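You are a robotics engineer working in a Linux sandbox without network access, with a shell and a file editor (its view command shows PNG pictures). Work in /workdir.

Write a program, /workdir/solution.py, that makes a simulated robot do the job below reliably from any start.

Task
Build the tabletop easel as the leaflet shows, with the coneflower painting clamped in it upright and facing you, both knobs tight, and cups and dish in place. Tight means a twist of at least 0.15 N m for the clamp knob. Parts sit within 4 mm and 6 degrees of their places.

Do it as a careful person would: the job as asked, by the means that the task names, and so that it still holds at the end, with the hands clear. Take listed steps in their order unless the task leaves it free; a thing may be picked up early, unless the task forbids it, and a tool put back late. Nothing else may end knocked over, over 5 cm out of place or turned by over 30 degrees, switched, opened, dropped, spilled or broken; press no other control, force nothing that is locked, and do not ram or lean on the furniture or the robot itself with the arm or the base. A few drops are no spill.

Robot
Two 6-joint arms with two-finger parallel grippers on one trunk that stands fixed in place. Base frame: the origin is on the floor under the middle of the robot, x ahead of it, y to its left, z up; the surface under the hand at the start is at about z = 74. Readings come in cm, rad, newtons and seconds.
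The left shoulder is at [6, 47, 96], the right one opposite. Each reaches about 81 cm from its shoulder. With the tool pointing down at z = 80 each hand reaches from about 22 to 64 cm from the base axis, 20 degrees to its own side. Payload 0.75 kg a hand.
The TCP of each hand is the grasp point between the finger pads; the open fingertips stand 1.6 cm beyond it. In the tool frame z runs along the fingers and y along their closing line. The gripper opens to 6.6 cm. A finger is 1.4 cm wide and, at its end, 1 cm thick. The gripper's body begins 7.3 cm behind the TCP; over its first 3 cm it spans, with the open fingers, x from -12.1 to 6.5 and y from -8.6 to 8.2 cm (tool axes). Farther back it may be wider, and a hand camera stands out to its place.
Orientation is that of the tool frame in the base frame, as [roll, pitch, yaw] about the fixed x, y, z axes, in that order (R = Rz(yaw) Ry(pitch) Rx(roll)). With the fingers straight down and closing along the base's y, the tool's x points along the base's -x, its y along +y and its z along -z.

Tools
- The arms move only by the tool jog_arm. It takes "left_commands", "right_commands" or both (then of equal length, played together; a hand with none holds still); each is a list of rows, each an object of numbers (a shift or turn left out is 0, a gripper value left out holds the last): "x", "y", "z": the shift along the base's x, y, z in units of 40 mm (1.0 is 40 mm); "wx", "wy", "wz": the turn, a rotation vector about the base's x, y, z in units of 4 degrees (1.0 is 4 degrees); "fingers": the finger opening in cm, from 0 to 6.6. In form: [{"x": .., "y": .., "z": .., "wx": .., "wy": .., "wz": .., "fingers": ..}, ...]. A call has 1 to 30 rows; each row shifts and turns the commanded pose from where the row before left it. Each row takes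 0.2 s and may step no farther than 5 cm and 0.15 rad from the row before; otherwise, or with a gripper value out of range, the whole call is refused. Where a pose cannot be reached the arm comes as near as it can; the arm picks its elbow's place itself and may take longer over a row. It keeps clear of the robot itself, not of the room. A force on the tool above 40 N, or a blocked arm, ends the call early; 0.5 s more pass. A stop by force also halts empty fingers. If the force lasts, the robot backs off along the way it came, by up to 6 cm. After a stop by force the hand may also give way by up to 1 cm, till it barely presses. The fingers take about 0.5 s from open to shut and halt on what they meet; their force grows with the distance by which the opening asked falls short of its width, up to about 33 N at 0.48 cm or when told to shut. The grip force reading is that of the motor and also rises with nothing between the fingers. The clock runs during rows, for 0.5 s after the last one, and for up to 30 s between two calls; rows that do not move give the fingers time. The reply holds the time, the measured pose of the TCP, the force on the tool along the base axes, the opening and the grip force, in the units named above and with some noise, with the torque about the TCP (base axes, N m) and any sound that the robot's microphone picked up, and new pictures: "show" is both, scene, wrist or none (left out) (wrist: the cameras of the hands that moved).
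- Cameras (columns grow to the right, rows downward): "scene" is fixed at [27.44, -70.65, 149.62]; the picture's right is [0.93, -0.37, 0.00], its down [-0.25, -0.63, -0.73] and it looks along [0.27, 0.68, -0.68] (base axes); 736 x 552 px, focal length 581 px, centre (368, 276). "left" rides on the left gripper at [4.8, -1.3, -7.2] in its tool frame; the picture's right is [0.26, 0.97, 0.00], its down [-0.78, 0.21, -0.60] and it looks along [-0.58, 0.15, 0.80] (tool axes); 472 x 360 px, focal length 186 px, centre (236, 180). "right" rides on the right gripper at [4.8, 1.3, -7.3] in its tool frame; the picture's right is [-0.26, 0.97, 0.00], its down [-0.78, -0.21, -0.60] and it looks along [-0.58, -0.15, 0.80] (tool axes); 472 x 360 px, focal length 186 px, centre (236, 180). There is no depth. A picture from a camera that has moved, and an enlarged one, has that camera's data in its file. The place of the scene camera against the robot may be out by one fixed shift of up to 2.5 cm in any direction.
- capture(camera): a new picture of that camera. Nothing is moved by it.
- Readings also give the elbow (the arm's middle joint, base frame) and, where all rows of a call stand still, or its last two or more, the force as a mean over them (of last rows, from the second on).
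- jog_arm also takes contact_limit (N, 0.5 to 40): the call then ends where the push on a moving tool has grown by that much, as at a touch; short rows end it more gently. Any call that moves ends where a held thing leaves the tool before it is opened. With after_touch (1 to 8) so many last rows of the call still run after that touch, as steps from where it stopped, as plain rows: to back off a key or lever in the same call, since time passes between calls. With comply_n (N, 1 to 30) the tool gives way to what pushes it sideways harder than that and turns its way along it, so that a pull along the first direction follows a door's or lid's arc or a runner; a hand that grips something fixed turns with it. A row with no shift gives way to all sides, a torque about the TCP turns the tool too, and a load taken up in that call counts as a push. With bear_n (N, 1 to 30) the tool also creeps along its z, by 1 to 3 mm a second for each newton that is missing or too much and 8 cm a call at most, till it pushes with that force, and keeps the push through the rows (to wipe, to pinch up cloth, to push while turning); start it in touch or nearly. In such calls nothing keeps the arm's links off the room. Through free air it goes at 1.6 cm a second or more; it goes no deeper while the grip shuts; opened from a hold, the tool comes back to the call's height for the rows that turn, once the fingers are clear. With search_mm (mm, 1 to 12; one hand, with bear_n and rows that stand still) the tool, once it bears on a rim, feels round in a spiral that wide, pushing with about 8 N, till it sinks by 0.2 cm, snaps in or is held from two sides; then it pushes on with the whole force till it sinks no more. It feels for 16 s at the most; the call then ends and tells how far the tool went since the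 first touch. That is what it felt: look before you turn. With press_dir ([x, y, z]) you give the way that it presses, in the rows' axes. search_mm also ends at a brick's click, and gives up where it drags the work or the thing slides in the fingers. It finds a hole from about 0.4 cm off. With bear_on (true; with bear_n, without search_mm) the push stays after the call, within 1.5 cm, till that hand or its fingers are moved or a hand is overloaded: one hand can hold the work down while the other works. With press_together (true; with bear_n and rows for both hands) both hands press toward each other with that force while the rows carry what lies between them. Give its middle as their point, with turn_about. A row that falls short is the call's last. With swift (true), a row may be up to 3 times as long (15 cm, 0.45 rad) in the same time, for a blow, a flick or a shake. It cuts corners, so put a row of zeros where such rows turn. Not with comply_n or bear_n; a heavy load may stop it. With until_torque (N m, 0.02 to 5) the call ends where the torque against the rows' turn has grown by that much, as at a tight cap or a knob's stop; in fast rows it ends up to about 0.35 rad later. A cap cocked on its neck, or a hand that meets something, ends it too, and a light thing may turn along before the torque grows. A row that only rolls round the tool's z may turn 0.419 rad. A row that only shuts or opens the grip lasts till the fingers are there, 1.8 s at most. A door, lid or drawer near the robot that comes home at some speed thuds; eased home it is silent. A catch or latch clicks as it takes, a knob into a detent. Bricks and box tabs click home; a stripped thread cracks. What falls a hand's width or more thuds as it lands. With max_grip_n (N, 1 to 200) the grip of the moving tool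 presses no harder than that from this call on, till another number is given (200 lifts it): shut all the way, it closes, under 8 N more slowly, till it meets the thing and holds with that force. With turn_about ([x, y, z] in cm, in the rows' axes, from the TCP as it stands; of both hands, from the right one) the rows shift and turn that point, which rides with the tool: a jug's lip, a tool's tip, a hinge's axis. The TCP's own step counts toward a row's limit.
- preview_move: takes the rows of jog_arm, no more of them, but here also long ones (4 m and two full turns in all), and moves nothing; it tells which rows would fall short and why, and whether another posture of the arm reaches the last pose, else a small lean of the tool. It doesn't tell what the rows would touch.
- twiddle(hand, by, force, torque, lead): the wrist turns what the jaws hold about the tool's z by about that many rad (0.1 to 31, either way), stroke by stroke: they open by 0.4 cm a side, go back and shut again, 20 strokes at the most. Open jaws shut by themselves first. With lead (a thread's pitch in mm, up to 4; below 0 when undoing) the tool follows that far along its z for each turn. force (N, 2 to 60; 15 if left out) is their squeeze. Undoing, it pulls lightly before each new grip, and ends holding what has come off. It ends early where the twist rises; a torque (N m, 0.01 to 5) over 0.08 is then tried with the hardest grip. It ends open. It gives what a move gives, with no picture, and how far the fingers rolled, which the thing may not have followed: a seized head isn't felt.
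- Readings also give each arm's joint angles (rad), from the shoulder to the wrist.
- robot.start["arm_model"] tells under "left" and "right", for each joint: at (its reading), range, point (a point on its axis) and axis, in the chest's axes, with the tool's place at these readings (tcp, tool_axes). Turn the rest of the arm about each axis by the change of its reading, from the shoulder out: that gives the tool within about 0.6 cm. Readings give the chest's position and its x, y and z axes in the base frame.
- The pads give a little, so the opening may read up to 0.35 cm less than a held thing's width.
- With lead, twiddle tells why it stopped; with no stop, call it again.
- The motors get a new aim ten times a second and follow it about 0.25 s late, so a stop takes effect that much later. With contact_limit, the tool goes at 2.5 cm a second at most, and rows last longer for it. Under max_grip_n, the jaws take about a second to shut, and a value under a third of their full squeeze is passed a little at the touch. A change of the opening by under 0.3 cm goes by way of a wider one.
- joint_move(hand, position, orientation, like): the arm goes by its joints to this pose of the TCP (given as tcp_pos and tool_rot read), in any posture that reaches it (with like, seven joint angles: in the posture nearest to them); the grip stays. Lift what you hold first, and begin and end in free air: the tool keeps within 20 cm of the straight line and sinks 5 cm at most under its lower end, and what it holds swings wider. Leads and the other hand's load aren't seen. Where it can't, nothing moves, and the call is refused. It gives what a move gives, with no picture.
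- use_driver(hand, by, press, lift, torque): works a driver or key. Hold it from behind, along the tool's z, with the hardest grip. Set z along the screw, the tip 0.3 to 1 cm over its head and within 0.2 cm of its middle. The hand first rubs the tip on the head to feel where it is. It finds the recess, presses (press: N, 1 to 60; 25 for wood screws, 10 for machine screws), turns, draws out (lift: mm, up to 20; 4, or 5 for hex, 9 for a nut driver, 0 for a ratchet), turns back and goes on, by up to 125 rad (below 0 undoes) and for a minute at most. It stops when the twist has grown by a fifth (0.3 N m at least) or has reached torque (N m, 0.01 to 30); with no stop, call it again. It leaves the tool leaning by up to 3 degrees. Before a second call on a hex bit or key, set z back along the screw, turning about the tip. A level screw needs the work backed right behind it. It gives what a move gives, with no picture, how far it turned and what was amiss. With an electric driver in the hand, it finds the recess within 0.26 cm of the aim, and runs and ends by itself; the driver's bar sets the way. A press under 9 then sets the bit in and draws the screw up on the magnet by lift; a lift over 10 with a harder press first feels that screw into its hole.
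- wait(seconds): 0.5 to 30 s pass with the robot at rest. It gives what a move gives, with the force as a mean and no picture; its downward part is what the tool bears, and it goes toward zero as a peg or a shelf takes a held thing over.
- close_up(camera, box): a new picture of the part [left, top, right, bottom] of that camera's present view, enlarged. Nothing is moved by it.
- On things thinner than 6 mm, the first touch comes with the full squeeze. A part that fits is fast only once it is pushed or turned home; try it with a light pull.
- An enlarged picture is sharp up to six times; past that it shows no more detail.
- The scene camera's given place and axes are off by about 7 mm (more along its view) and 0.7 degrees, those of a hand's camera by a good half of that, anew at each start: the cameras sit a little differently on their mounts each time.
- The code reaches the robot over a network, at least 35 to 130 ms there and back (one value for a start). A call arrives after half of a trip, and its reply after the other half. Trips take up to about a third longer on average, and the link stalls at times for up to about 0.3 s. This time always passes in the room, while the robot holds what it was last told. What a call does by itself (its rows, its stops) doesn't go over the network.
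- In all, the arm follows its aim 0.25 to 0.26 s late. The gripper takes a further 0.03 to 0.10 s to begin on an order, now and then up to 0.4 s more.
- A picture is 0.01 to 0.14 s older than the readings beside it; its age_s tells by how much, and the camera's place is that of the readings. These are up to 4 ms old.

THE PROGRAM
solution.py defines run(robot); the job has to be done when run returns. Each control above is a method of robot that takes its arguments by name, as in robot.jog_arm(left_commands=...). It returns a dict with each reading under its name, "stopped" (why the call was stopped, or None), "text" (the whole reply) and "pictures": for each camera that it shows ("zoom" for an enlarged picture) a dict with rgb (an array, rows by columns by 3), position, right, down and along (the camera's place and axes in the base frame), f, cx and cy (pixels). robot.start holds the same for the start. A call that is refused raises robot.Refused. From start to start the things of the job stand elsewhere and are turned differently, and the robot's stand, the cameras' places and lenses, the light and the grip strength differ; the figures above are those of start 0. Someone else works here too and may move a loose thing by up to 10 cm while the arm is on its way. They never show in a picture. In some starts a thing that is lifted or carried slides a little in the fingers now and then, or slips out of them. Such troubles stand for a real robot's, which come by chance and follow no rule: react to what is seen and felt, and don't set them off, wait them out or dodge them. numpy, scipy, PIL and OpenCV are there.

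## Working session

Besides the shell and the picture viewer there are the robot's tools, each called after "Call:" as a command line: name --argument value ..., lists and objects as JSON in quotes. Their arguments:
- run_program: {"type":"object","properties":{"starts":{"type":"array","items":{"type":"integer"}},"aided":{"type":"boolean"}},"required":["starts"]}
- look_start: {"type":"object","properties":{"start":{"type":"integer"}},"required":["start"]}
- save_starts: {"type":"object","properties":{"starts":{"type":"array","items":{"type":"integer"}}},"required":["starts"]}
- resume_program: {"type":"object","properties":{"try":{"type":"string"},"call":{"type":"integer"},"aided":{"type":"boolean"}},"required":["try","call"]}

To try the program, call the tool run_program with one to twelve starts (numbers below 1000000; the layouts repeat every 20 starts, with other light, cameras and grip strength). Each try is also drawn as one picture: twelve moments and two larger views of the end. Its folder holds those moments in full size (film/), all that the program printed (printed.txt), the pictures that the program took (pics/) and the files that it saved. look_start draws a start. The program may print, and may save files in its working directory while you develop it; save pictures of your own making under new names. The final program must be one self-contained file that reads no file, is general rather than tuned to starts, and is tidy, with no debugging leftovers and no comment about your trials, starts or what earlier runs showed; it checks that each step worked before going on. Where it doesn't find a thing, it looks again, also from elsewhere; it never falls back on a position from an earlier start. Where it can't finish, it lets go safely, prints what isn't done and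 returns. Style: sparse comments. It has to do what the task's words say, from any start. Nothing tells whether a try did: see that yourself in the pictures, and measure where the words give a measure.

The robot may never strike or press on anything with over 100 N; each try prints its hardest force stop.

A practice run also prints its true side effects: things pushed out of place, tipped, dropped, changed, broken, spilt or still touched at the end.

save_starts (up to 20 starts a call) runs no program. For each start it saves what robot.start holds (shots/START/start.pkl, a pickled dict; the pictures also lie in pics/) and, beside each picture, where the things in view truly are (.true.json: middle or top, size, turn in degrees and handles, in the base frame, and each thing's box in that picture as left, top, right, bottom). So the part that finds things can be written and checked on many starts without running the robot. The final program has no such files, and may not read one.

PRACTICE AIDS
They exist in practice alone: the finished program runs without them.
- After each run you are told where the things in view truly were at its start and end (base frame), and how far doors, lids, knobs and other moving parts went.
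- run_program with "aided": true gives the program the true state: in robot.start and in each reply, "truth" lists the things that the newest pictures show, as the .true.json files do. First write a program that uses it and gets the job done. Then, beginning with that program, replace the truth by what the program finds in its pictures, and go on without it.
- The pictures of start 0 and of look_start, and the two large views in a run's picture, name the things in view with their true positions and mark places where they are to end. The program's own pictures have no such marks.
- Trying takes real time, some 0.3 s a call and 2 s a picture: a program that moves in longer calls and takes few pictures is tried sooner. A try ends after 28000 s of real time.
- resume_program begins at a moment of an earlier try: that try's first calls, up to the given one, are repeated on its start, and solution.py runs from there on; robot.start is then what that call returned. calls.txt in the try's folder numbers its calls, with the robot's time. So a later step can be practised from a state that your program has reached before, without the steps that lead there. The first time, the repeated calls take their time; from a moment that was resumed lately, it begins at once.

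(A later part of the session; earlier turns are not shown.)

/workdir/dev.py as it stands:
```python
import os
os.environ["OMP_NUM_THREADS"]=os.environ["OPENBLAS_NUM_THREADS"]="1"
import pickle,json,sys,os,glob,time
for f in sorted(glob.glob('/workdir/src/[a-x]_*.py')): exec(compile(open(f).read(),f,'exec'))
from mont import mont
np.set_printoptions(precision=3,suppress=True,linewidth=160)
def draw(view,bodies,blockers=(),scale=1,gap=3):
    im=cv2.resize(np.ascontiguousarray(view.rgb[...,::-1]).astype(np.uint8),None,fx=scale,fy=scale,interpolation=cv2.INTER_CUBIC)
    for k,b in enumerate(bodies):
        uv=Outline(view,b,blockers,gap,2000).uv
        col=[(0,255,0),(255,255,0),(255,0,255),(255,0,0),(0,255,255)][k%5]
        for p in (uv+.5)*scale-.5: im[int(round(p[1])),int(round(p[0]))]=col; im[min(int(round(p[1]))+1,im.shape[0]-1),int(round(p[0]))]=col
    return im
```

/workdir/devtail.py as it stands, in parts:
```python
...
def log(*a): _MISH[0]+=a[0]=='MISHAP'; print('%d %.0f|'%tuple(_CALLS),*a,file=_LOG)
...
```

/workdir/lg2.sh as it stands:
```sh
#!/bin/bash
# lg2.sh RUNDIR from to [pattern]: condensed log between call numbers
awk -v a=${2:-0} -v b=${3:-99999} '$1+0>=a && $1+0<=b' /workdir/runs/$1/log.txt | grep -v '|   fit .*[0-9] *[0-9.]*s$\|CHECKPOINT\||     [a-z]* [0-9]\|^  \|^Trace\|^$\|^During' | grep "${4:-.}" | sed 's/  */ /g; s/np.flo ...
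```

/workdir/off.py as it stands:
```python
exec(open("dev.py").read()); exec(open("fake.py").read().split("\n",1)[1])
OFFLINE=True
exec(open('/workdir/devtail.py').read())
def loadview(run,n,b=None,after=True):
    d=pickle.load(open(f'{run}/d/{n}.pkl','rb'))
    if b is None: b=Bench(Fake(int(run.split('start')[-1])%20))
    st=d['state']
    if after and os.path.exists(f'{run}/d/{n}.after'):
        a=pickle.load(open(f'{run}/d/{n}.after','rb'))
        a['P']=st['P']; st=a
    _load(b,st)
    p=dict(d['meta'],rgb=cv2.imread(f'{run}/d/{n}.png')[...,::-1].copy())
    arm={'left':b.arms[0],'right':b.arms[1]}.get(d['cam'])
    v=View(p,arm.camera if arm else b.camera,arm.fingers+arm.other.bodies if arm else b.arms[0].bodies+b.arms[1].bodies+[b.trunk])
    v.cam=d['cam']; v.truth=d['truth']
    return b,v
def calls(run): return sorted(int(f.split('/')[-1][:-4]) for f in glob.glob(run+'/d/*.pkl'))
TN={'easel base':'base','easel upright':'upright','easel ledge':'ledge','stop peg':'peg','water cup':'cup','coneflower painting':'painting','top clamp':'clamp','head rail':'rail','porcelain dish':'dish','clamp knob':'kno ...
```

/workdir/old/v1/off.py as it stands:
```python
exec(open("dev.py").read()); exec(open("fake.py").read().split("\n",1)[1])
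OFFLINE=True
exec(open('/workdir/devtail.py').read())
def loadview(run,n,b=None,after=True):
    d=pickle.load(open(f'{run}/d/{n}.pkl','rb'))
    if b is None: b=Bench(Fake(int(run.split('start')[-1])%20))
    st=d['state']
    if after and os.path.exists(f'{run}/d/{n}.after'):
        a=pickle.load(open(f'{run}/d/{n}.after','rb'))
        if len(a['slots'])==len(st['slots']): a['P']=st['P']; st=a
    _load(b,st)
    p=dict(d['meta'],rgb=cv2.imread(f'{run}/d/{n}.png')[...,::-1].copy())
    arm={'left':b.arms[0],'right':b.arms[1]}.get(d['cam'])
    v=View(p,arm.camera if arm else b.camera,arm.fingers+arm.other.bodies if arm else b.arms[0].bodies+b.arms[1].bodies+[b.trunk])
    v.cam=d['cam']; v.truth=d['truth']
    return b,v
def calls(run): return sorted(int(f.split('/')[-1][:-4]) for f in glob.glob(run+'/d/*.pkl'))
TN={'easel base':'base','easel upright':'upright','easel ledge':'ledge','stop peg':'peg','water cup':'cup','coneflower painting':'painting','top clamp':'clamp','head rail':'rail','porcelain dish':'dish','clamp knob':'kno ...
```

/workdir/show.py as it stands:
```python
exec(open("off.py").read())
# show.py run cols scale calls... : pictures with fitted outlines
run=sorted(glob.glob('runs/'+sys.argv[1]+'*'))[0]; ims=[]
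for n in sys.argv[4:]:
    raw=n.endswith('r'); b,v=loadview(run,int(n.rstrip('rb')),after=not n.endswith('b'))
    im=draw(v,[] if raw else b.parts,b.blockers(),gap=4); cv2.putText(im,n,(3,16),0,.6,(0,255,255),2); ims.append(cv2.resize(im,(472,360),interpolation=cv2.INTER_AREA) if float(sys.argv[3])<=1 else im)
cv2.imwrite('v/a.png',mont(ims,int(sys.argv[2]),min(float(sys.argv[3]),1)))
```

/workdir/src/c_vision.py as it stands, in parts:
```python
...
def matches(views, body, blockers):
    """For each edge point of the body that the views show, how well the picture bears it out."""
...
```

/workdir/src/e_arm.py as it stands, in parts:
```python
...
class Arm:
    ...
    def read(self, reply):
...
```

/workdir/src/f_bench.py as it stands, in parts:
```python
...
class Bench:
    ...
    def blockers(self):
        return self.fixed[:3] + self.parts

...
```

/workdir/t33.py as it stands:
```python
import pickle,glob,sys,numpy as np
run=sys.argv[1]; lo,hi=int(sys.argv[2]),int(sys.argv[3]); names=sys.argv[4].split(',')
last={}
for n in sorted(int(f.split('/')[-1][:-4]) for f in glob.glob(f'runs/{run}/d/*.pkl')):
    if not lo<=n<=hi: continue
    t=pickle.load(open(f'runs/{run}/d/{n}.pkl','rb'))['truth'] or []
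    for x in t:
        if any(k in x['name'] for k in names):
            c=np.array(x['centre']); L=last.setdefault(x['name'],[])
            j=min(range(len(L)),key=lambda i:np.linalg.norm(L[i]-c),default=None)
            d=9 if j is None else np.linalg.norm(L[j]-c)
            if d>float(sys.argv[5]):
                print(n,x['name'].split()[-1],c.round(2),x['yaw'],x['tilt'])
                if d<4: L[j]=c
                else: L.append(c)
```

View /workdir/v/a.png

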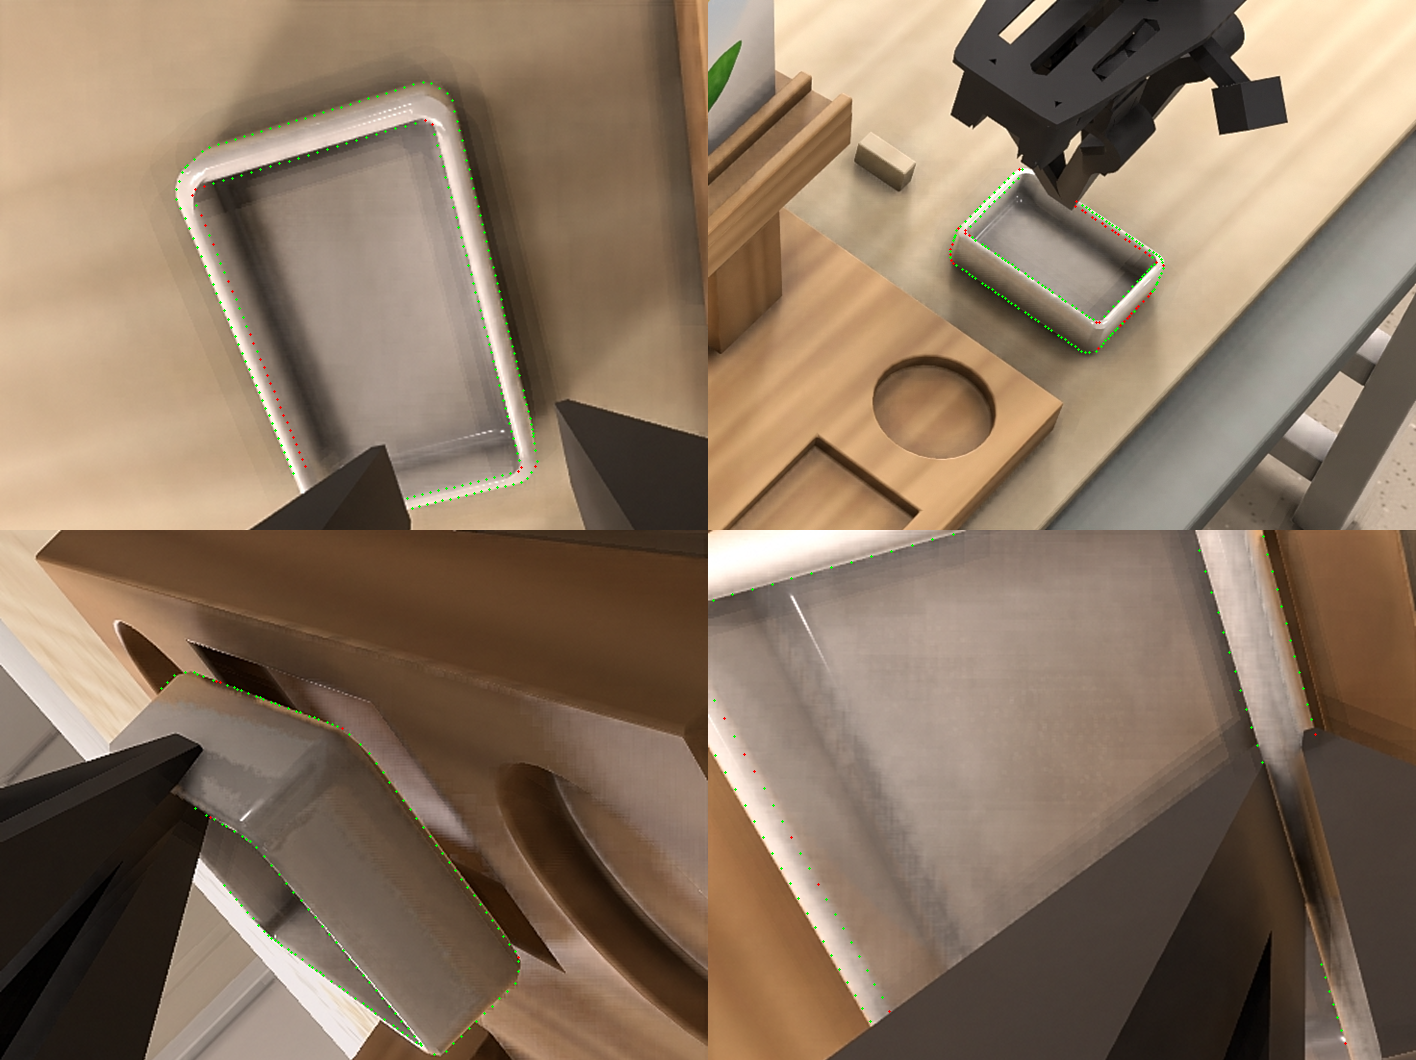

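```bash
cd /workdir; sed -n 232,346p src/a_geom.py; sed -n 13,22p src/d_find.py;  sed -n 69,102p src/d_find.py
```

```text
class Body:
    """A frame that may carry a shape and ride on a parent."""

    def __init__(self, name, shape=None, local=EYE, parent=None):
        self.name, self.shape, self.local, self.parent = name, shape, local, parent

    @property
    def T(self):
        return self.local if self.parent is None else self.parent.T @ self.local

    @property
    def centre(self):
        return apply(self.T, self.shape.centre)

    def chain(self):
        return [self] + (self.parent.chain() if self.parent else [])

    def basis(self):
        """The twists, in its own axes, of its uncertain coordinates."""
        return np.eye(6)

    def move(self, step):
        self.local = self.local @ nudge(step)


def clearance(centres, radii, bodies, cap=3.0):
    """For each set of balls, how near it comes to the bodies."""
    flat, radii = centres.reshape(-1, 3), np.broadcast_to(radii, centres.shape[:-1]).ravel()
    gaps = np.full(len(flat), cap)
    if len(flat):
        low, high = (flat - radii[:, None] - cap).T.copy(), (flat + radii[:, None] + cap).T.copy()
        lowest, highest = low.min(1), high.max(1)
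        for body in bodies:
            T = body.T
            corners = apply(T, body.shape.corners)
            a, b = corners.min(0), corners.max(0)
            if np.all(a < highest) and np.all(b > lowest):
                near = np.flatnonzero((low[2] < b[2]) & (high[1] > a[1]) & (low[1] < b[1]) & (high[0] > a[0])
                                      & (low[0] < b[0]) & (high[2] > a[2]))
                local = (flat[near] - T[:3, 3]) @ T[:3, :3]
                for solid in body.shape.solids if len(near) else ():
                    gaps[near] = np.minimum(gaps[near], solid.distance(local) - radii[near])
    return gaps.reshape(centres.shape[:-1]).min(-1)


def hidden(eye, points, bodies):
    covered, rays = np.zeros(len(points), bool), unit(points - eye)
    for body in bodies:
        T = body.T
        to = apply(T, body.shape.centre) - eye
        near = np.flatnonzero(~covered & (to @ to - np.maximum(rays @ to, 0) ** 2 < body.shape.radius ** 2))
        if len(near):
            covered[near] = body.shape.hides((eye - T[:3, 3]) @ T[:3, :3], (points[near] - T[:3, 3]) @ T[:3, :3])
    return covered


# ---------------------------------------------------------------- what is known how well

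def spread(cm, degrees):
    """A pose covariance from one or three figures each for shift and turn."""
    return np.diag(np.r_[np.broadcast_to(cm, 3), np.broadcast_to(degrees, 3) * DEG] ** 2)


class Belief:
    """The joint covariance of all uncertain bodies: the arms' errors, the cameras' mounts and the parts."""

    def __init__(self):
        self.slots, self.P = {}, np.zeros((0, 0))

    def forget(self, body, cov, frame=None):
        if body not in self.slots:
            self.slots[body] = slice(len(self.P), len(self.P) + len(cov))
            self.P = np.pad(self.P, (0, len(cov)))
        self.P[self.slots[body]] = self.P[:, self.slots[body]] = 0
        self.loosen(body, cov, frame)

    def loosen(self, body, cov, frame=None):
        """Adds cov, given in the body's own axes or in those of a frame."""
        if frame is not None:
            to_body = adjoint(inv(body.T) @ frame)
            cov = to_body @ cov @ to_body.T
        self.P[self.slots[body], self.slots[body]] += cov

    def rates(self, body, other, frame):
        """How the body moves against the other, as a twist in frame, with each coordinate."""
        rates, back = np.zeros((6, len(self.P))), inv(frame)
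        mine, theirs = body.chain(), other.chain() if other else []
        for link in set(mine) ^ set(theirs):
            if link in self.slots:
                rates[:, self.slots[link]] = (1 if link in mine else -1) * adjoint(back @ link.T) @ link.basis()
        return rates

    def attach(self, body, parent):
        """Lets the body ride on another parent from now on."""
        change = np.eye(len(self.P))
        change[self.slots[body]] = self.rates(body, parent, body.T)
        self.P = change @ self.P @ change.T
        body.local, body.parent = (body.T if parent is None else inv(parent.T) @ body.T), parent

    def doubt(self, body, other, frame):
        rates = self.rates(body, other, frame)
        return np.sqrt(np.diag(rates @ self.P @ rates.T))

    def move(self, step):
        for body, slot in self.slots.items():
            if step[slot].any():
                body.move(step[slot])

    def save(self):
        return self.P.copy(), [(body, dict(vars(body))) for body in self.slots]

    def restore(self, saved):
        self.P = saved[0].copy()
        for body, state in saved[1]:
            vars(body).update(state)
PICTURE = {'petal': box((-0.2,), (-1, 0.5, 2, 3.5), (5.5, 6.5)), 'leaf': box((-0.2,), (-3.4, -4.6), (2.9,)),
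           'painting': box((-0.2,), (-7, -4, 3, 7), (0.7,))}
UPS = {'base': [Z], 'upright': [-X, -X, Y], 'painting': [-X], 'ledge': [Z, Z, Z, -Z, X, -X],
       'clamp': [Z, Z, Z, -Z, X, -X], 'rail': [Z, Z, X], 'dish': [Z, Z, Z, -Z], 'cup': [Z, Z, Z, X, -Z],
       'knob': [Z, -Z, X], 'peg': [Z, Z, -Z, X, X]}
FLIPS = {name: [turn(axis, 180, SHAPES[name].centre) for axis in axes]
         for name, axes in (('clamp', (X, Y, Z)), ('ledge', (Z,)), ('knob', (X,)), ('cup', (X,)), ('dish', (X,)))}
FLIPS['upright'] = [turn(Y, 180, Z * SHAFT / 2) @ turn(Z, 180), turn(Z, 90)]
KIT = ['base', 'upright', 'upright', 'painting', 'clamp', 'ledge', 'rail', 'dish', 'cup', 'cup', 'knob', 'knob', 'peg', 'peg']
ROUND, TWOFOLD = ('cup', 'knob', 'peg'), ('rail', 'dish')
class Ground:
    """The heights of what a part may lie on."""

    def __init__(self, bodies):
        self.middle, self.heights = bodies[0].T[:2, 3], np.full((600, 400), TABLE_Z - 9, np.float32)
        tops = [apply(body.T, solid.corners) for body in bodies for solid in body.shape.solids]
        for top in sorted(tops, key=lambda corners: corners[:, 2].max()):
            cv2.fillConvexPoly(self.heights, cv2.convexHull(self.cells(top).astype(np.int32)), float(top[:, 2].max()))

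    def cells(self, points):
        return np.clip((points[..., :2] - self.middle) * 4 + (200.5, 300.5), 0, (399, 599)).astype(int)

    def height(self, points):
        cells = self.cells(points)
        return self.heights[cells[..., 1], cells[..., 0]]

    def rest(self, pattern, places, R):
        """Poses with these turns and their centres over these places, lowered till they touch; and how far from
        lying steady each is."""
        arms = (pattern.feet - np.float32(pattern.shape.centre)) @ np.float32(R).swapaxes(1, 2)
        gaps = arms[..., 2] - self.height(arms + np.float32(places[:, None]))
        lowest = gaps.min(1)
        arms -= np.float32(R @ pattern.weight)[:, None]
        wobble = np.max([(gaps + 9 * (arms @ way < -0.1)).min(1) for way in AROUND], 0) - lowest
        return pose(np.c_[places[:, :2], -lowest] - R @ pattern.shape.centre, R), wobble

    def level(self, name, T):
        """The pose near T in which a part would lie level and steady, if there is one."""
        ups, centre = np.array(UPS[name]), apply(T, SHAPES[name].centre)
        up = T[:3, :3] @ ups[np.argmax(ups @ T[2, :3])]
        (level,), (wobble,) = self.rest(PATTERNS[name], centre[None], (swing(up, Z) @ T[:3, :3])[None])
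        if wobble < 0.12 and up[2] > 0.85 and abs(apply(level, SHAPES[name].centre)[2] - centre[2]) < 0.7:
            return level
```

```bash
cd /workdir; W=190 ./lg2.sh 023_start19 395 720 | grep -v "SITE\|CHECK\|STEP\|PLAN" | head -60; python t33.py 023_start19 395 720 painting 0.5 | head -30
```

```text
398 702| SHOVE painting 7.2 left [47.08 53.81 74.89] [49.28 53.84 75.3 ]
409 718| SHOVE painting 7.2 left [49.44 54.14 74.88] [51.64 54.23 75.3 ]
419 731| SHOVE painting 7.1 left [51.74 54.56 74.86] [53.94 54.69 75.3 ]
430 747| SHOVE painting 7.0 left [53.85 54.95 74.83] [54.23 49.17 75.3 ]
441 766| hold left [0. 7.46 9.65] z [ 0. -0.87 -0.5 ] y [-1. -0. 0.] q [ 0.81 0.45 2.53 -1.73 1.05 -1.73]
450 782| closing, off by [ 0.46 -0.23 -0.08] [-8.1 0.3 6.7]
451 784| gap 0.00 for 0.40
453 787| MISHAP the painting was not gripped
460 798| hold left [ 0. -6. 10.2] z [ 0. -0.5 -0.87] y [1. 0. 0.] q [ 0.52 0.95 1.25 -1.13 1.29 0.6 ]
471 820| closing, off by [-0.39 0.42 -0.58] [-9.5 -1.5 6.7]
472 822| gap 0.00 for 0.40
474 825| MISHAP the painting was not gripped
484 844| SHOVE painting 7.2 left [59.16 44.05 75.3 ] [59.7 47.41 75.3 ]
493 861| STOP stopped in row 4 (left hand): the force on the tool passed its limit at 40 N (the readings are from after the stop); the commanded pose is now the measured one
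493 861| MISHAP stopped in row 4 (left hand): the force on the tool passed its limit at 40 N (the readings are from after the stop); the commanded pose is now the measured one
517 892| hold left [ 0. -6. 10.2] z [ 0. -0.5 -0.87] y [-1. -0. 0.] q [ 0.45 1.05 1.04 -1.05 1.42 -2.61]
532 940| closing, off by [ 0.61 -0.66 -1.05] [-10.8 0.6 6.3]
533 941| gap 0.00 for 0.40
535 944| MISHAP the painting was not gripped
546 966| SHOVE painting 7.3 left [59.28 43.37 75.29] [60.06 46.67 75.3 ]
552 978| STOP stopped in row 5 (left hand): the force on the tool passed its limit at 40 N (the readings are from after the stop); the commanded pose is now the measured one
552 978| MISHAP stopped in row 5 (left hand): the force on the tool passed its limit at 40 N (the readings are from after the stop); the commanded pose is now the measured one
562 992| SHOVE painting 7.3 left [59.28 43.36 75.3 ] [60.06 46.67 75.3 ]
574 1010| hold left [ 0. 4.71 10.41] z [ 0. -0.71 -0.71] y [1. 0. 0.] q [ 0.63 0.77 1.65 -1.12 1.29 0.84]
584 1026| closing, off by [-0.27 0.35 -0.43] [-9.3 -2.1 7.1]
585 1027| gap 0.00 for 0.40
587 1030| MISHAP the painting was not gripped
611 1063| hold left [ 0. -4.5 10.2] z [ 0. -0.5 -0.87] y [-1. -0. 0.] q [ 0.46 1.05 1.04 -1.07 1.4 -2.62]
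625 1103| closing, off by [ 0.3 -0.44 -0.64] [-13. -2.4 6.6]
626 1104| gap 0.29 for 0.40
629 1107| hold left [ 0.05 -4.1 11.72] z [-0.06 -0.49 -0.87] y [-1. -0.01 0.08] q [ 0.31 0.98 1.07 -1.12 1.31 -2.72]
629 1107| to [ 0. -7.2 5.5] z [0. 1. 0.] y [-1. 0. -0.]
630 1110| STOP stopped in row 1 (left hand): the held thing left the tool; the commanded pose is now the measured one
630 1110| MISHAP stopped in row 1 (left hand): the held thing left the tool; the commanded pose is now the measured one
642 1129| SHOVE painting 50.0 left [61.79 41. 75.3 ] [54.96 39.45 75.3 ]
658 1155| SHOVE painting 7.6 left [54.95 39.37 75.32] [53.09 47.35 75.3 ]
668 1174| hold left [ 0. -1.5 10.2] z [ 0. -0.26 -0.97] y [1. 0. 0.] q [ 0.67 0.75 1.7 -1.07 1.32 0.89]
677 1188| closing, off by [ 0.02 0.12 -0.02] [ 5. 3.1 -5.8]
678 1190| gap 0.42 for 0.40
681 1192| hold left [-0.01 -1.14 11.4 ] z [ 0.01 -0.29 -0.96] y [1. 0. 0.01] q [ 0.48 0.64 1.76 -1.18 1.24 0.8 ]
691 1217| sight 5 doubt 0.039 off [ 0.32 -0.21 1.62] [ 0.38 -0.21 1.67] [-0.25 -0.76 0.34]
698 1222| sight 5 doubt 0.036 off [0.1 0.07 0.5 ] [0.06 0.07 0.49] [ 0.09 -0.26 -0.19]
708 1230| sight 5 doubt 0.035 off [ 0.03 -0.04 0.33] [ 0.04 -0.04 0.34] [-0.07 0.04 0.01]
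709 1233| entered to 0.60 [0.08 0.05] [ 12.9 -11. 2.7]
710 1235| push to -0.50: 0.06 [ 0.21 -0.08] [ 14.2 -12. 6.4]
716 1240| REST painting [-0.14 0.03 0.08 -0.14 5.36 1.91]
716 1240| hold right [-0.2 0. 0.85] z [ 0. 0.26 -0.97] y [-1. -0. -0.] q [ 0.63 0.5 1.63 0.21 0.91 -1.17]
396 painting [45.5 54.1 74.9] 1.0 7
407 painting [47.9 54.4 74.9] 3.0 7
417 painting [50.2 54.9 74.9] 3.0 6
428 painting [52.3 55.3 74.8] 4.0 6
439 painting [52.6 49.9 75.3] 5.0 0
458 painting [58.1 46.9 75.3] 1.0 0
478 painting [57.6 44.4 75.3] -9.0 0
540 painting [57.7 43.7 75.3] -13.0 0
572 painting [58.5 46.4 75.3] -14.0 0
591 painting [59.7 44.3 75.3] -8.0 0
628 painting [60.  42.3 82.4] -5.0 31
636 painting [60.2 41.3 75.3] 13.0 0
656 painting [53.4 39.7 75.3] 13.0 0
666 painting [51.8 47.3 75.3] 13.0 0
680 painting [52.3 45.7 82.4] 13.0 27
683 painting [43.9  9.  93.9] -90.0 84
694 painting [43.6  9.1 92.8] -90.0 84
714 painting [44.1  9.1 91.6] -90.0 78
```

```bash
cd /workdir; awk '($1>=444 && $1<=452) || ($1>=466 && $1<=472) || ($1>=489 && $1<=493) || ($1>=548 && $1<=552)' runs/023_start19/moves.txt | cut -c1-150; ls runs/023_start19/d | grep png | sed 's/.png//' | sort -n | awk '$1>=441 && $1<=495' | tr '\n' ' '; python show.py 023_start19 3 1.0 443 444 447 464 467 486
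```

```text
446 jog_arm ('l', [0.66, 0.55, 2.46, -1.92, 1.04, -1.68], [0.66, 0.55, 2.45, -1.91, 1.04, -1.69], [-5.0, -2.5, 4.6], 6.19) 
449 jog_arm ('l', [0.58, 0.58, 2.42, -1.99, 1.03, -1.69], [0.58, 0.58, 2.41, -1.99, 1.03, -1.7], [-4.3, -2.0, 5.9], 6.19) 
450 jog_arm ('l', [0.53, 0.62, 2.37, -2.05, 1.02, -1.7], [0.52, 0.62, 2.36, -2.04, 1.02, -1.7], [-8.1, 0.3, 6.7], 6.15) 
451 jog_arm ('l', [0.52, 0.62, 2.37, -2.05, 1.01, -1.7], [0.52, 0.62, 2.36, -2.04, 1.02, -1.7], [-4.1, -2.9, 6.3], 0.0) 
452 jog_arm ('l', [0.52, 0.62, 2.37, -2.05, 1.01, -1.7], [0.52, 0.62, 2.36, -2.04, 1.02, -1.7], [-3.8, -1.4, 3.6], 2.0) 
468 jog_arm ('l', [0.4, 1.02, 1.2, -1.2, 1.19, 0.6], [0.4, 1.01, 1.19, -1.2, 1.19, 0.58], [-12.3, -4.5, 4.6], 6.19) 
469 jog_arm ('l', [0.4, 1.02, 1.2, -1.2, 1.2, 0.59], [0.4, 0.99, 1.21, -1.2, 1.2, 0.59], [11.4, 4.8, -5.8], 6.19) 
470 jog_arm ('l', [0.4, 1.02, 1.2, -1.19, 1.2, 0.59], [0.4, 0.99, 1.21, -1.2, 1.19, 0.59], [10.1, 3.7, -5.2], 6.19) 
471 jog_arm ('l', [0.38, 1.05, 1.18, -1.21, 1.17, 0.58], [0.37, 1.04, 1.17, -1.22, 1.17, 0.58], [-9.5, -1.5, 6.7], 6.2) 
472 jog_arm ('l', [0.37, 1.05, 1.18, -1.22, 1.17, 0.58], [0.37, 1.04, 1.17, -1.22, 1.17, 0.58], [-10.4, -3.3, 5.5], 0.0) 
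489 jog_arm ('l', [-0.2, 0.78, 1.3, 0.06, 1.04, 1.55], [-0.21, 0.79, 1.31, 0.05, 1.03, 1.55], [4.5, 1.8, 13.6], 3.01) 
490 jog_arm ('l', [-0.2, 0.78, 1.3, 0.06, 1.03, 1.56], [-0.21, 0.79, 1.31, 0.05, 1.03, 1.55], [-7.2, 5.1, 22.2], 2.98) 
491 jog_arm ('l', [-0.2, 0.78, 1.3, 0.06, 1.03, 1.55], [-0.21, 0.79, 1.31, 0.05, 1.03, 1.55], [-3.2, 6.1, 28.2], 2.97) 
492 jog_arm ('l', [-0.2, 0.79, 1.3, 0.06, 1.03, 1.56], [-0.21, 0.79, 1.31, 0.05, 1.03, 1.55], [-4.4, 8.3, 35.7], 3.0) 
493 jog_arm ('l', [-0.2, 0.79, 1.3, 0.06, 1.04, 1.55], [-0.21, 0.79, 1.31, 0.05, 1.03, 1.55], [-1.9, 0.2, 4.1], 2.99) 
551 jog_arm ('l', [-0.22, 0.74, 1.31, 0.04, 1.04, -1.52], [-0.22, 0.78, 1.33, 0.06, 1.02, -1.54], [-14.2, 2.5, 27.8], 2.84) 
552 jog_arm ('l', [-0.22, 0.74, 1.31, 0.05, 1.03, -1.52], [-0.23, 0.78, 1.33, 0.06, 1.02, -1.54], [-1.1, 0.8, 4.4], 3.04) 
441 443 444 445 447 448 458 459 460 462 463 464 466 467 478 479 480 482 483 484 486 487 488 
```

View /workdir/v/a.png

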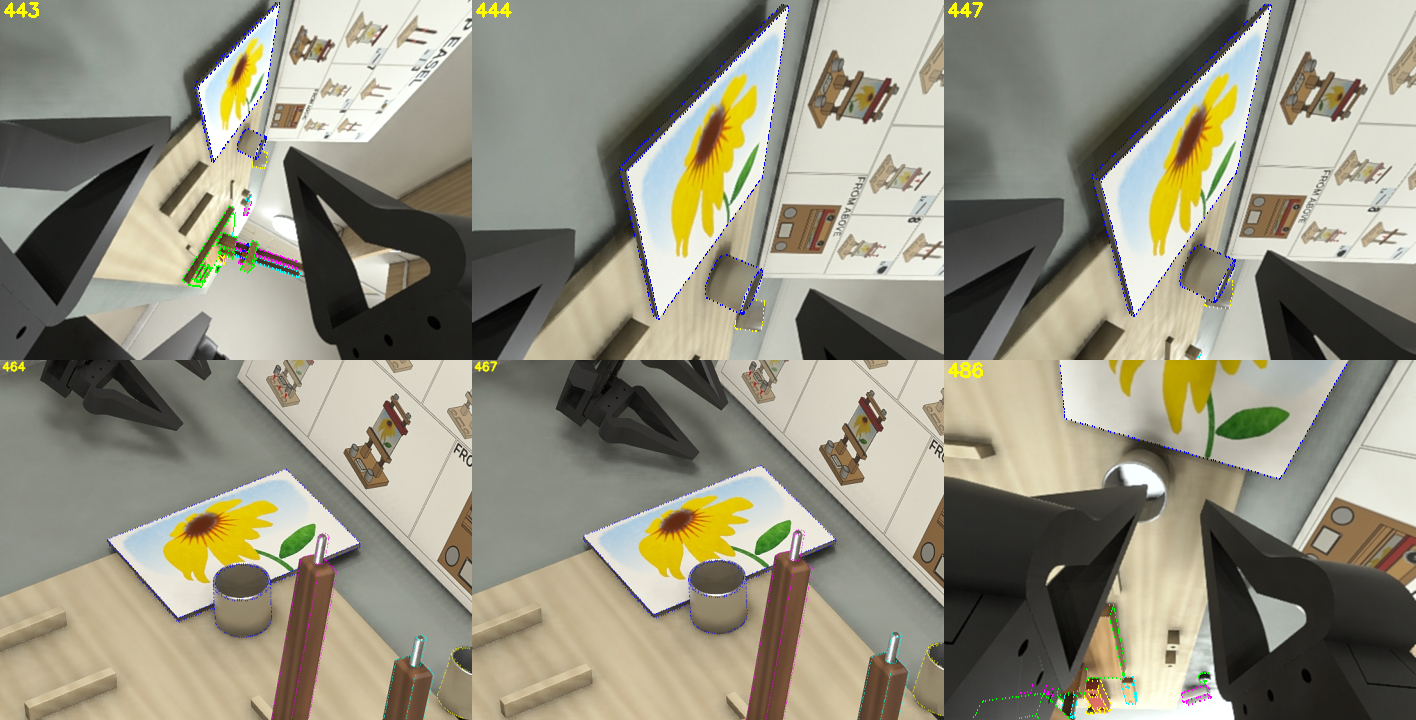

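```bash
cd /workdir; for r in runs/022_* runs/023_*; do python - $r <<'E'
import sys,re
L=open(sys.argv[1]+'/log.txt').read().split('\n'); cur=None; out=[]
for i,l in enumerate(L):
    if 'PLAN' in l: cur=l.split('PLAN ')[1].split()[0]; hold=L[i+1]
    if 'gap' in l and 'for 0.40' in l and cur=='painting':
        nx=next((x for x in L[i+1:i+30] if ' hold ' in x or 'MISHAP' in x),'')
        f=lambda s: re.sub(r'\s+',' ',s.split('|')[1].split(' y ')[0])[:60]
        out.append('%s %s |%s |%s |%s'%(sys.argv[1][5:],l.split()[0],f(hold),f(l),f(nx)))
print('\n'.join(out)) if out else 0
E
done; W=170 ./lg2.sh 023_start14 380 520 "SHOVE\|MISHAP" | head; W=170 ./lg2.sh 023_start1 380 520 "SHOVE\|MISHAP"
```

```text
022_start16 440 | hold left [0. 7.5 5.5] z [ 0. -1. 0.] | gap 0.49 for 0.40 | hold left [0. 7.76 5.48] z [ 0. -1. -0.01]
022_start2 411 | hold left [0. 7.5 3.5] z [ 0. -1. 0.] | gap 0.53 for 0.40 | hold left [-0.01 7.51 3.57] z [ 0. -1. -0.03]
023_start1 447 | hold left [0. 6. 0.8] z [0. 0.26 0.97] | gap 0.35 for 0.40 | hold left [-0.03 6.03 -0.38] z [0. 0.29 0.96]
023_start1 462 | hold left [-0.03 6.03 -0.38] z [0. 0.29 0.96] | gap 0.29 for 0.40 | hold right [-0.01 2.95 10.17] z [ 0. 0.5 -0.87]
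023_start11 451 | hold left [0. 7.2 3.5] z [ 0. -1. 0.] | gap 0.44 for 0.40 | hold left [-0. 7.89 3.58] z [ 0. -1. -0.]
023_start14 448 | hold left [ 0. -3. 10.2] z [ 0. 0.5 -0.87] | gap 0.34 for 0.40 | hold left [ 0.02 -4.04 11.54] z [ 0.01 0.47 -0.88]
023_start14 466 | hold left [ 0.02 -4.04 11.54] z [ 0.01 0.47 -0.88] | gap 0.30 for 0.40 | hold right [ 0.02 -7.51 3.4 ] z [ 0. 0.97 -0.26]
023_start19 451 | hold left [0. 7.46 9.65] z [ 0. -0.87 -0.5 ] | gap 0.00 for 0.40 | MISHAP the painting was not gripped
023_start19 472 | hold left [ 0. -6. 10.2] z [ 0. -0.5 -0.87] | gap 0.00 for 0.40 | MISHAP the painting was not gripped
023_start19 533 | hold left [ 0. -6. 10.2] z [ 0. -0.5 -0.87] | gap 0.00 for 0.40 | MISHAP the painting was not gripped
023_start19 585 | hold left [ 0. 4.71 10.41] z [ 0. -0.71 -0.71] | gap 0.00 for 0.40 | MISHAP the painting was not gripped
023_start19 626 | hold left [ 0. -4.5 10.2] z [ 0. -0.5 -0.87] | gap 0.29 for 0.40 | hold left [ 0.05 -4.1 11.72] z [-0.06 -0.49 -0.87]
023_start19 678 | hold left [ 0. -1.5 10.2] z [ 0. -0.26 -0.97] | gap 0.42 for 0.40 | hold left [-0.01 -1.14 11.4 ] z [ 0.01 -0.29 -0.96]
023_start5 497 | hold left [0. 7.2 3.5] z [ 0. -1. 0.] | gap 0.44 for 0.40 | hold left [0. 7.79 3.59] z [ 0. -1. -0.02]
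394 681| SHOVE painting 7.7 left [52.11 43.45 75.21] [54.3 43.63 75.3 ]
402 695| MISHAP stopped in row 8 (left hand): the force on the tool passed its limit at 40 N (the readings are from after the stop); the commanded pose is now the measure
415 708| SHOVE painting 7.5 left [52.33 43.7 75.19] [54.52 43.79 75.3 ]
426 723| SHOVE painting 7.6 left [54.4 44. 75.15] [54.46 41.8 75.3 ]
425 621| SHOVE painting 15.0 left [60.43 23.54 75.36] [57.94 31.35 75.3 ]
499 724| MISHAP the right arm cannot follow a line
```

```bash
cd /workdir; cat t20.py; cat fake.py | head -30; ls runs/*/ck_seen.pkl | tr '\n' ' '; ls -d runs/011* | tr '\n' ' '; sed -n 43,66p src/d_find.py
```

```text
exec(open("off.py").read())
def ck(run,tag='seen',cls=None):
    s=pickle.load(open(f'runs/{run}/ck_{tag}.pkl','rb')); b=(cls or Builder)(Fake(int(run.split('start')[1])%20)); _load(b,s); return b
_log=log
def log(*a): pass
def why(b,p,pl):
    h=all_holds(p.name)
    return ' '.join('%s pick %d goal %d'%(a.name,np.isfinite(b.approaches(a,p,h)[0].min(1)).sum(),np.isfinite(b.deliveries(a,p,h,pl)[0].min(1)).sum()) for a in b.arms)
def virtual(b):
    def pick(arm,p,G,w,q): arm.held=p; arm.width=w; p.parent=arm.hand; p.local=inv(G); print(arm.name[0],end='')
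    def down(arm,p,s): arm.held=None; p.parent=None; p.local=s.T; print('_'+p.name[:3],end=' ')
    def over(arm,p,G,w,*a): arm.held=None; print('>',end=''); pick(arm.other,p,G,w,0)
    def shove(p):
        o=min(b.pushes(p),key=first,default=[np.inf])
        if o[0]==np.inf: raise Mishap('no push for '+p.name)
        print('[push %s %.0f %s]'%(p.name,o[0],(o[-1]-p.T)[:2,3].round(0)),end=''); p.local=o[-1]
    b.pick,b.set_down,b.hand_over,b.shove,b.inspect=pick,down,over,shove,lambda p:0
def play(b):
    t=time.time(); virtual(b); b.base.local=b.board.T@shift(-5.65,0,0); b.base.placed=True
    try: b.make_room()
    except Mishap as e: print('\n  FAIL room',e)
    for name,side in ORDER:
        p=b.choose(name,side); pl=b.place(name,side); print(' ',name[:3],end=':')
        try: b.free(p); b.fetch(p,pl)
        except Mishap as e: print('\n  FAIL',name,side,p.centre.round(1),'up',p.T[2,:3].round(2),why(b,p,pl),e)
        p.parent=None; p.local=pl.pose(); p.placed=True; b.arms[0].held=b.arms[1].held=None
    print(' %.0fs'%(time.time()-t))
if __name__=='__main__':
    for run in sys.argv[1:]:
        b=ck(run); print('==',run,b.board.T[:2,3],[p.name for p in b.kit if not p.found]); play(b)
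from dev import *
class Fake:
    def __init__(s,n): s.start=pickle.load(open(f'/workdir/shots/{n}/start.pkl','rb'))
runs/012_start0/ck_seen.pkl runs/012_start11/ck_seen.pkl runs/012_start13/ck_seen.pkl runs/012_start16/ck_seen.pkl runs/012_start18/ck_seen.pkl runs/012_start2/ck_seen.pkl runs/012_start3/ck_seen.pkl runs/018_start15/ck_seen.pkl runs/018_start16/ck_seen.pkl runs/018_start2/ck_seen.pkl runs/018_start3/ck_seen.pkl runs/018_start5/ck_seen.pkl runs/019_start12/ck_seen.pkl runs/019_start6/ck_seen.pkl runs/022_start10/ck_seen.pkl runs/022_start14/ck_seen.pkl runs/022_start16/ck_seen.pkl runs/022_start2/ck_seen.pkl runs/022_start3/ck_seen.pkl runs/023_start1/ck_seen.pkl runs/023_start11/ck_seen.pkl runs/023_start14/ck_seen.pkl runs/023_start16/ck_seen.pkl runs/023_start19/ck_seen.pkl runs/023_start3/ck_seen.pkl runs/023_start5/ck_seen.pkl runs/011_start0 runs/011_start1 runs/011_start10 runs/011_start13 runs/011_start14 runs/011_start17 runs/011_start8 class Pattern:
    """A few of a shape's edge points with the directions from which each shows, and points of known colour."""

    def __init__(self, name):
        self.name, self.shape = name, SHAPES[name]
        shape = self.shape
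        index = np.r_[RANDOM.permutation(np.flatnonzero(~shape.soft))[:110], RANDOM.permutation(np.flatnonzero(shape.soft))[:90]]
        self.P, self.along, self.n1, self.n2, self.soft = (a[index] for a in (shape.P, shape.along, shape.n1, shape.n2, shape.soft))
        self.shows = np.array([~shape.hides(shape.centre + 90 * way, self.P) for way in SIGHTS])
        inner = RANDOM.uniform(shape.corners.min(0), shape.corners.max(0), (900, 3))
        inner = inner[shape.inside(inner)]
        self.patches = PICTURE if name == 'painting' else {name: inner[:50]}
        self.weight = inner.mean(0) - shape.centre if name == 'peg' else np.zeros(3)
        feet = shape.P[~shape.soft]
        feet = feet[np.unique(feet // min(0.6, shape.radius / 4), axis=0, return_index=True)[1]]
        extra = {'base': feet[:0], 'painting': box((-0.2, 0.2), np.arange(-8, 8, 0.9), np.arange(0, 11, 0.9))}.get(name, feet)
        self.feet = np.vstack([shape.corners, extra]).astype(np.float32)

    def visible(self, eyes):
        a, b = (np.sum(self.P * n, 1) - eyes @ n.T for n in (self.n1, self.n2))
        return np.where(self.soft, a * b < 0, self.shows[np.argmax((eyes - self.shape.centre) @ SIGHTS.T, 1)])


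PATTERNS = {name: Pattern(name) for name in UPS}
```

```bash
cd /workdir; grep -n "cup" runs/023_start5/log.txt | awk -F'[: ]' '$2>42 && $2<1218' | cut -c1-120 | head -24; cat > t37.py <<'E'
exec(open("off.py").read())
import re,collections
out=collections.defaultdict(list)
for run in sys.argv[1:]:
    run='runs/'+run; L=open(run+'/log.txt').read().split('\n'); b=None; k=0
    for i,l in enumerate(L):
        if '|    sight' in l and 'fit [' in L[i-1]:
            k+=1
            if k%2 or int(l.split()[0])>1000 and k%8: continue
            ns=eval(re.search(r'\[.*?\]',L[i-1]).group()); vs=[]
            for n in ns: b,v=loadview(run,n,b); vs.append(v)
            step=next(x for x in L[i::-1] if 'STEP' in x).split()[3]
            for p in b.parts:
                if p.held or p.placed and p.name in {'upright':'base','peg':'upright base','ledge':'upright','painting':'ledge upright','clamp':'upright','rail':'upright','knob':'upright rail','dish':'base','cup':'base'}[step]:
                    m=matches(vs,p,b.blockers())
                    if len(m)>20: out[step,p.name].append((m.mean(),len(m),run[-2:],ns[0]))
for k,v in out.items():
    v.sort(); print(k,len(v),'med %.2f'%v[len(v)//2][0],['%.2f n%d %s:%d'%x for x in v[:3]])
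E
time python t37.py 023_start5 023_start14 023_start11 023_start1
```

```text
791:1149 2016| STEP cup 1
792:1149 2016| PLAN cup [('1.2', 'l', 'NoneType'), ('inf', 'r', 'NoneType')]
795:1155 2037|   fit [1154, 1155] cup 0.89 n395 moved 0.07 1.1  0.21s
796:1155 2037|     cup 1.00 479 0.87 202 [-0.01 -0.01  1.  ] [47.8 51.  75.8]
797:1155 2037|   fit [1154, 1155] cup 0.89 n180 moved 0.17 0.7  0.15s
798:1155 2037|     cup 0.80 220 0.85 87 [-0.01  0.02 -1.  ] [47.8 51.  76. ]
799:1155 2037|   fit [1154, 1155] cup 0.84 n181 moved 0.10 1.1  0.15s
800:1155 2037|     cup 1.00 221 0.79 74 [ 0. -0. -1.] [47.9 51.1 75.8]
801:1155 2037|   fit [1154, 1155] cup 0.90 n395 moved 0.02 0.8  0.13s
802:1155 2037|     cup 1.25 481 0.87 201 [-0. -0.  1.] [47.8 51.  75.8]
803:1158 2040|   fit [1157, 1158] cup 0.89 n312 moved 0.04 0.1  0.19s
806:1166 2050|   fit [1165, 1166] cup 0.85 n300 moved 0.11 0.5  0.21s
807:1166 2050| PLAN cup [('0.5', 'l', 'NoneType')]
809:1169 2055|   fit [1168, 1169] cup 0.94 n260 moved 0.01 0.1  0.14s
818:1178 2063|   fit [1173, 1174, 1175, 1176, 1177, 1178] cup 0.43 n42 moved 0.00 0.0 REJECT 0.04s
819:1178 2063|   fit [1173, 1174, 1175, 1176, 1177, 1178] cup 0.44 n74 moved 0.10 20.1  0.12s
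820:1178 2063|     cup 1.00 162 0.31 -23 [0.24 0.25 0.94] [35.5 10.  77.9]
821:1178 2063|   fit [1173, 1174, 1175, 1176, 1177, 1178] cup 0.42 n94 moved 0.26 3.9  0.06s
822:1178 2063|     cup 1.00 183 0.36 -16 [-0.05 -0.04  1.  ] [35.9 10.4 78.7]
823:1178 2063|   fit [1173, 1174, 1175, 1176, 1177, 1178] cup 0.63 n245 moved 0.01 21.4  0.21s
824:1178 2063|     cup 1.00 468 0.49 19 [0.26 0.26 0.93] [35.6 -4.4 78. ]
825:1178 2063|   fit [1173, 1174, 1175, 1176, 1177, 1178] cup 0.41 n298 moved 0.12 10.3  0.15s
826:1178 2063|     cup 1.00 526 0.32 -68 [ 0.18 -0.01  0.98] [35.8 -4.  78.7]
827:1178 2063|   fit [1173, 1174, 1175, 1176, 1177, 1178] cup 0.84 n87 moved 0.32 2.7  0.12s
('upright', 'base') 15 med 0.79 ['0.71 n544 t1:129', '0.77 n1169 t5:133', '0.78 n808 11:213']
('upright', 'upright') 15 med 0.85 ['0.79 n144 t1:129', '0.82 n417 t1:198', '0.82 n360 t5:133']
('peg', 'base') 29 med 0.81 ['0.75 n467 t1:308', '0.75 n414 t1:319', '0.76 n440 14:218']
('peg', 'upright') 58 med 0.92 ['0.72 n563 t5:231', '0.78 n491 11:287', '0.82 n528 t5:312']
('peg', 'peg') 29 med 0.67 ['0.59 n253 t5:367', '0.60 n229 t5:375', '0.63 n242 14:283']
('ledge', 'upright') 16 med 0.86 ['0.74 n567 t5:443', '0.75 n321 t1:381', '0.78 n700 14:350']
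('ledge', 'ledge') 8 med 0.75 ['0.72 n2619 t1:401', '0.73 n2577 14:350', '0.74 n2888 14:369']
('painting', 'upright') 8 med 0.84 ['0.64 n31 t1:480', '0.70 n138 t5:513', '0.70 n283 14:483']
('painting', 'painting') 4 med 0.89 ['0.86 n1118 t5:513', '0.86 n1046 14:483', '0.89 n756 11:467']
('painting', 'ledge') 4 med 0.81 ['0.80 n2575 14:483', '0.80 n2659 t5:513', '0.81 n2206 11:467']
('clamp', 'upright') 16 med 0.75 ['0.62 n331 t1:547', '0.67 n191 14:547', '0.67 n642 t1:547']
('clamp', 'clamp') 8 med 0.82 ['0.78 n1555 t1:567', '0.80 n1374 14:547', '0.82 n1742 t5:555']
('rail', 'upright') 8 med 0.68 ['0.54 n251 11:588', '0.55 n188 t1:631', '0.61 n342 t5:637']
('rail', 'rail') 4 med 0.83 ['0.78 n881 t1:631', '0.79 n1369 14:591', '0.83 n981 11:588']
('knob', 'upright') 47 med 0.66 ['0.44 n122 14:635', '0.45 n28 t1:967', '0.48 n51 t5:917']
('knob', 'rail') 39 med 0.82 ['0.77 n482 14:646', '0.77 n606 14:987', '0.78 n676 14:972']
('knob', 'knob') 14 med 0.77 ['0.74 n204 t5:903', '0.74 n268 14:635', '0.74 n276 14:646']
('cup', 'base') 7 med 0.66 ['0.44 n584 14:1264', '0.53 n415 14:1359', '0.54 n425 14:1316']
('cup', 'cup') 7 med 0.86 ['0.70 n335 14:1316', '0.77 n334 14:1359', '0.85 n339 t5:1196']
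('dish', 'base') 4 med 0.76 ['0.69 n280 t1:1792', '0.70 n676 11:1166', '0.76 n336 t1:1656']
('dish', 'dish') 4 med 0.84 ['0.75 n256 t1:1656', '0.77 n251 t1:1792', '0.84 n327 11:1166']
real	0m21.786s
user	0m19.358s
sys	0m2.077s
```

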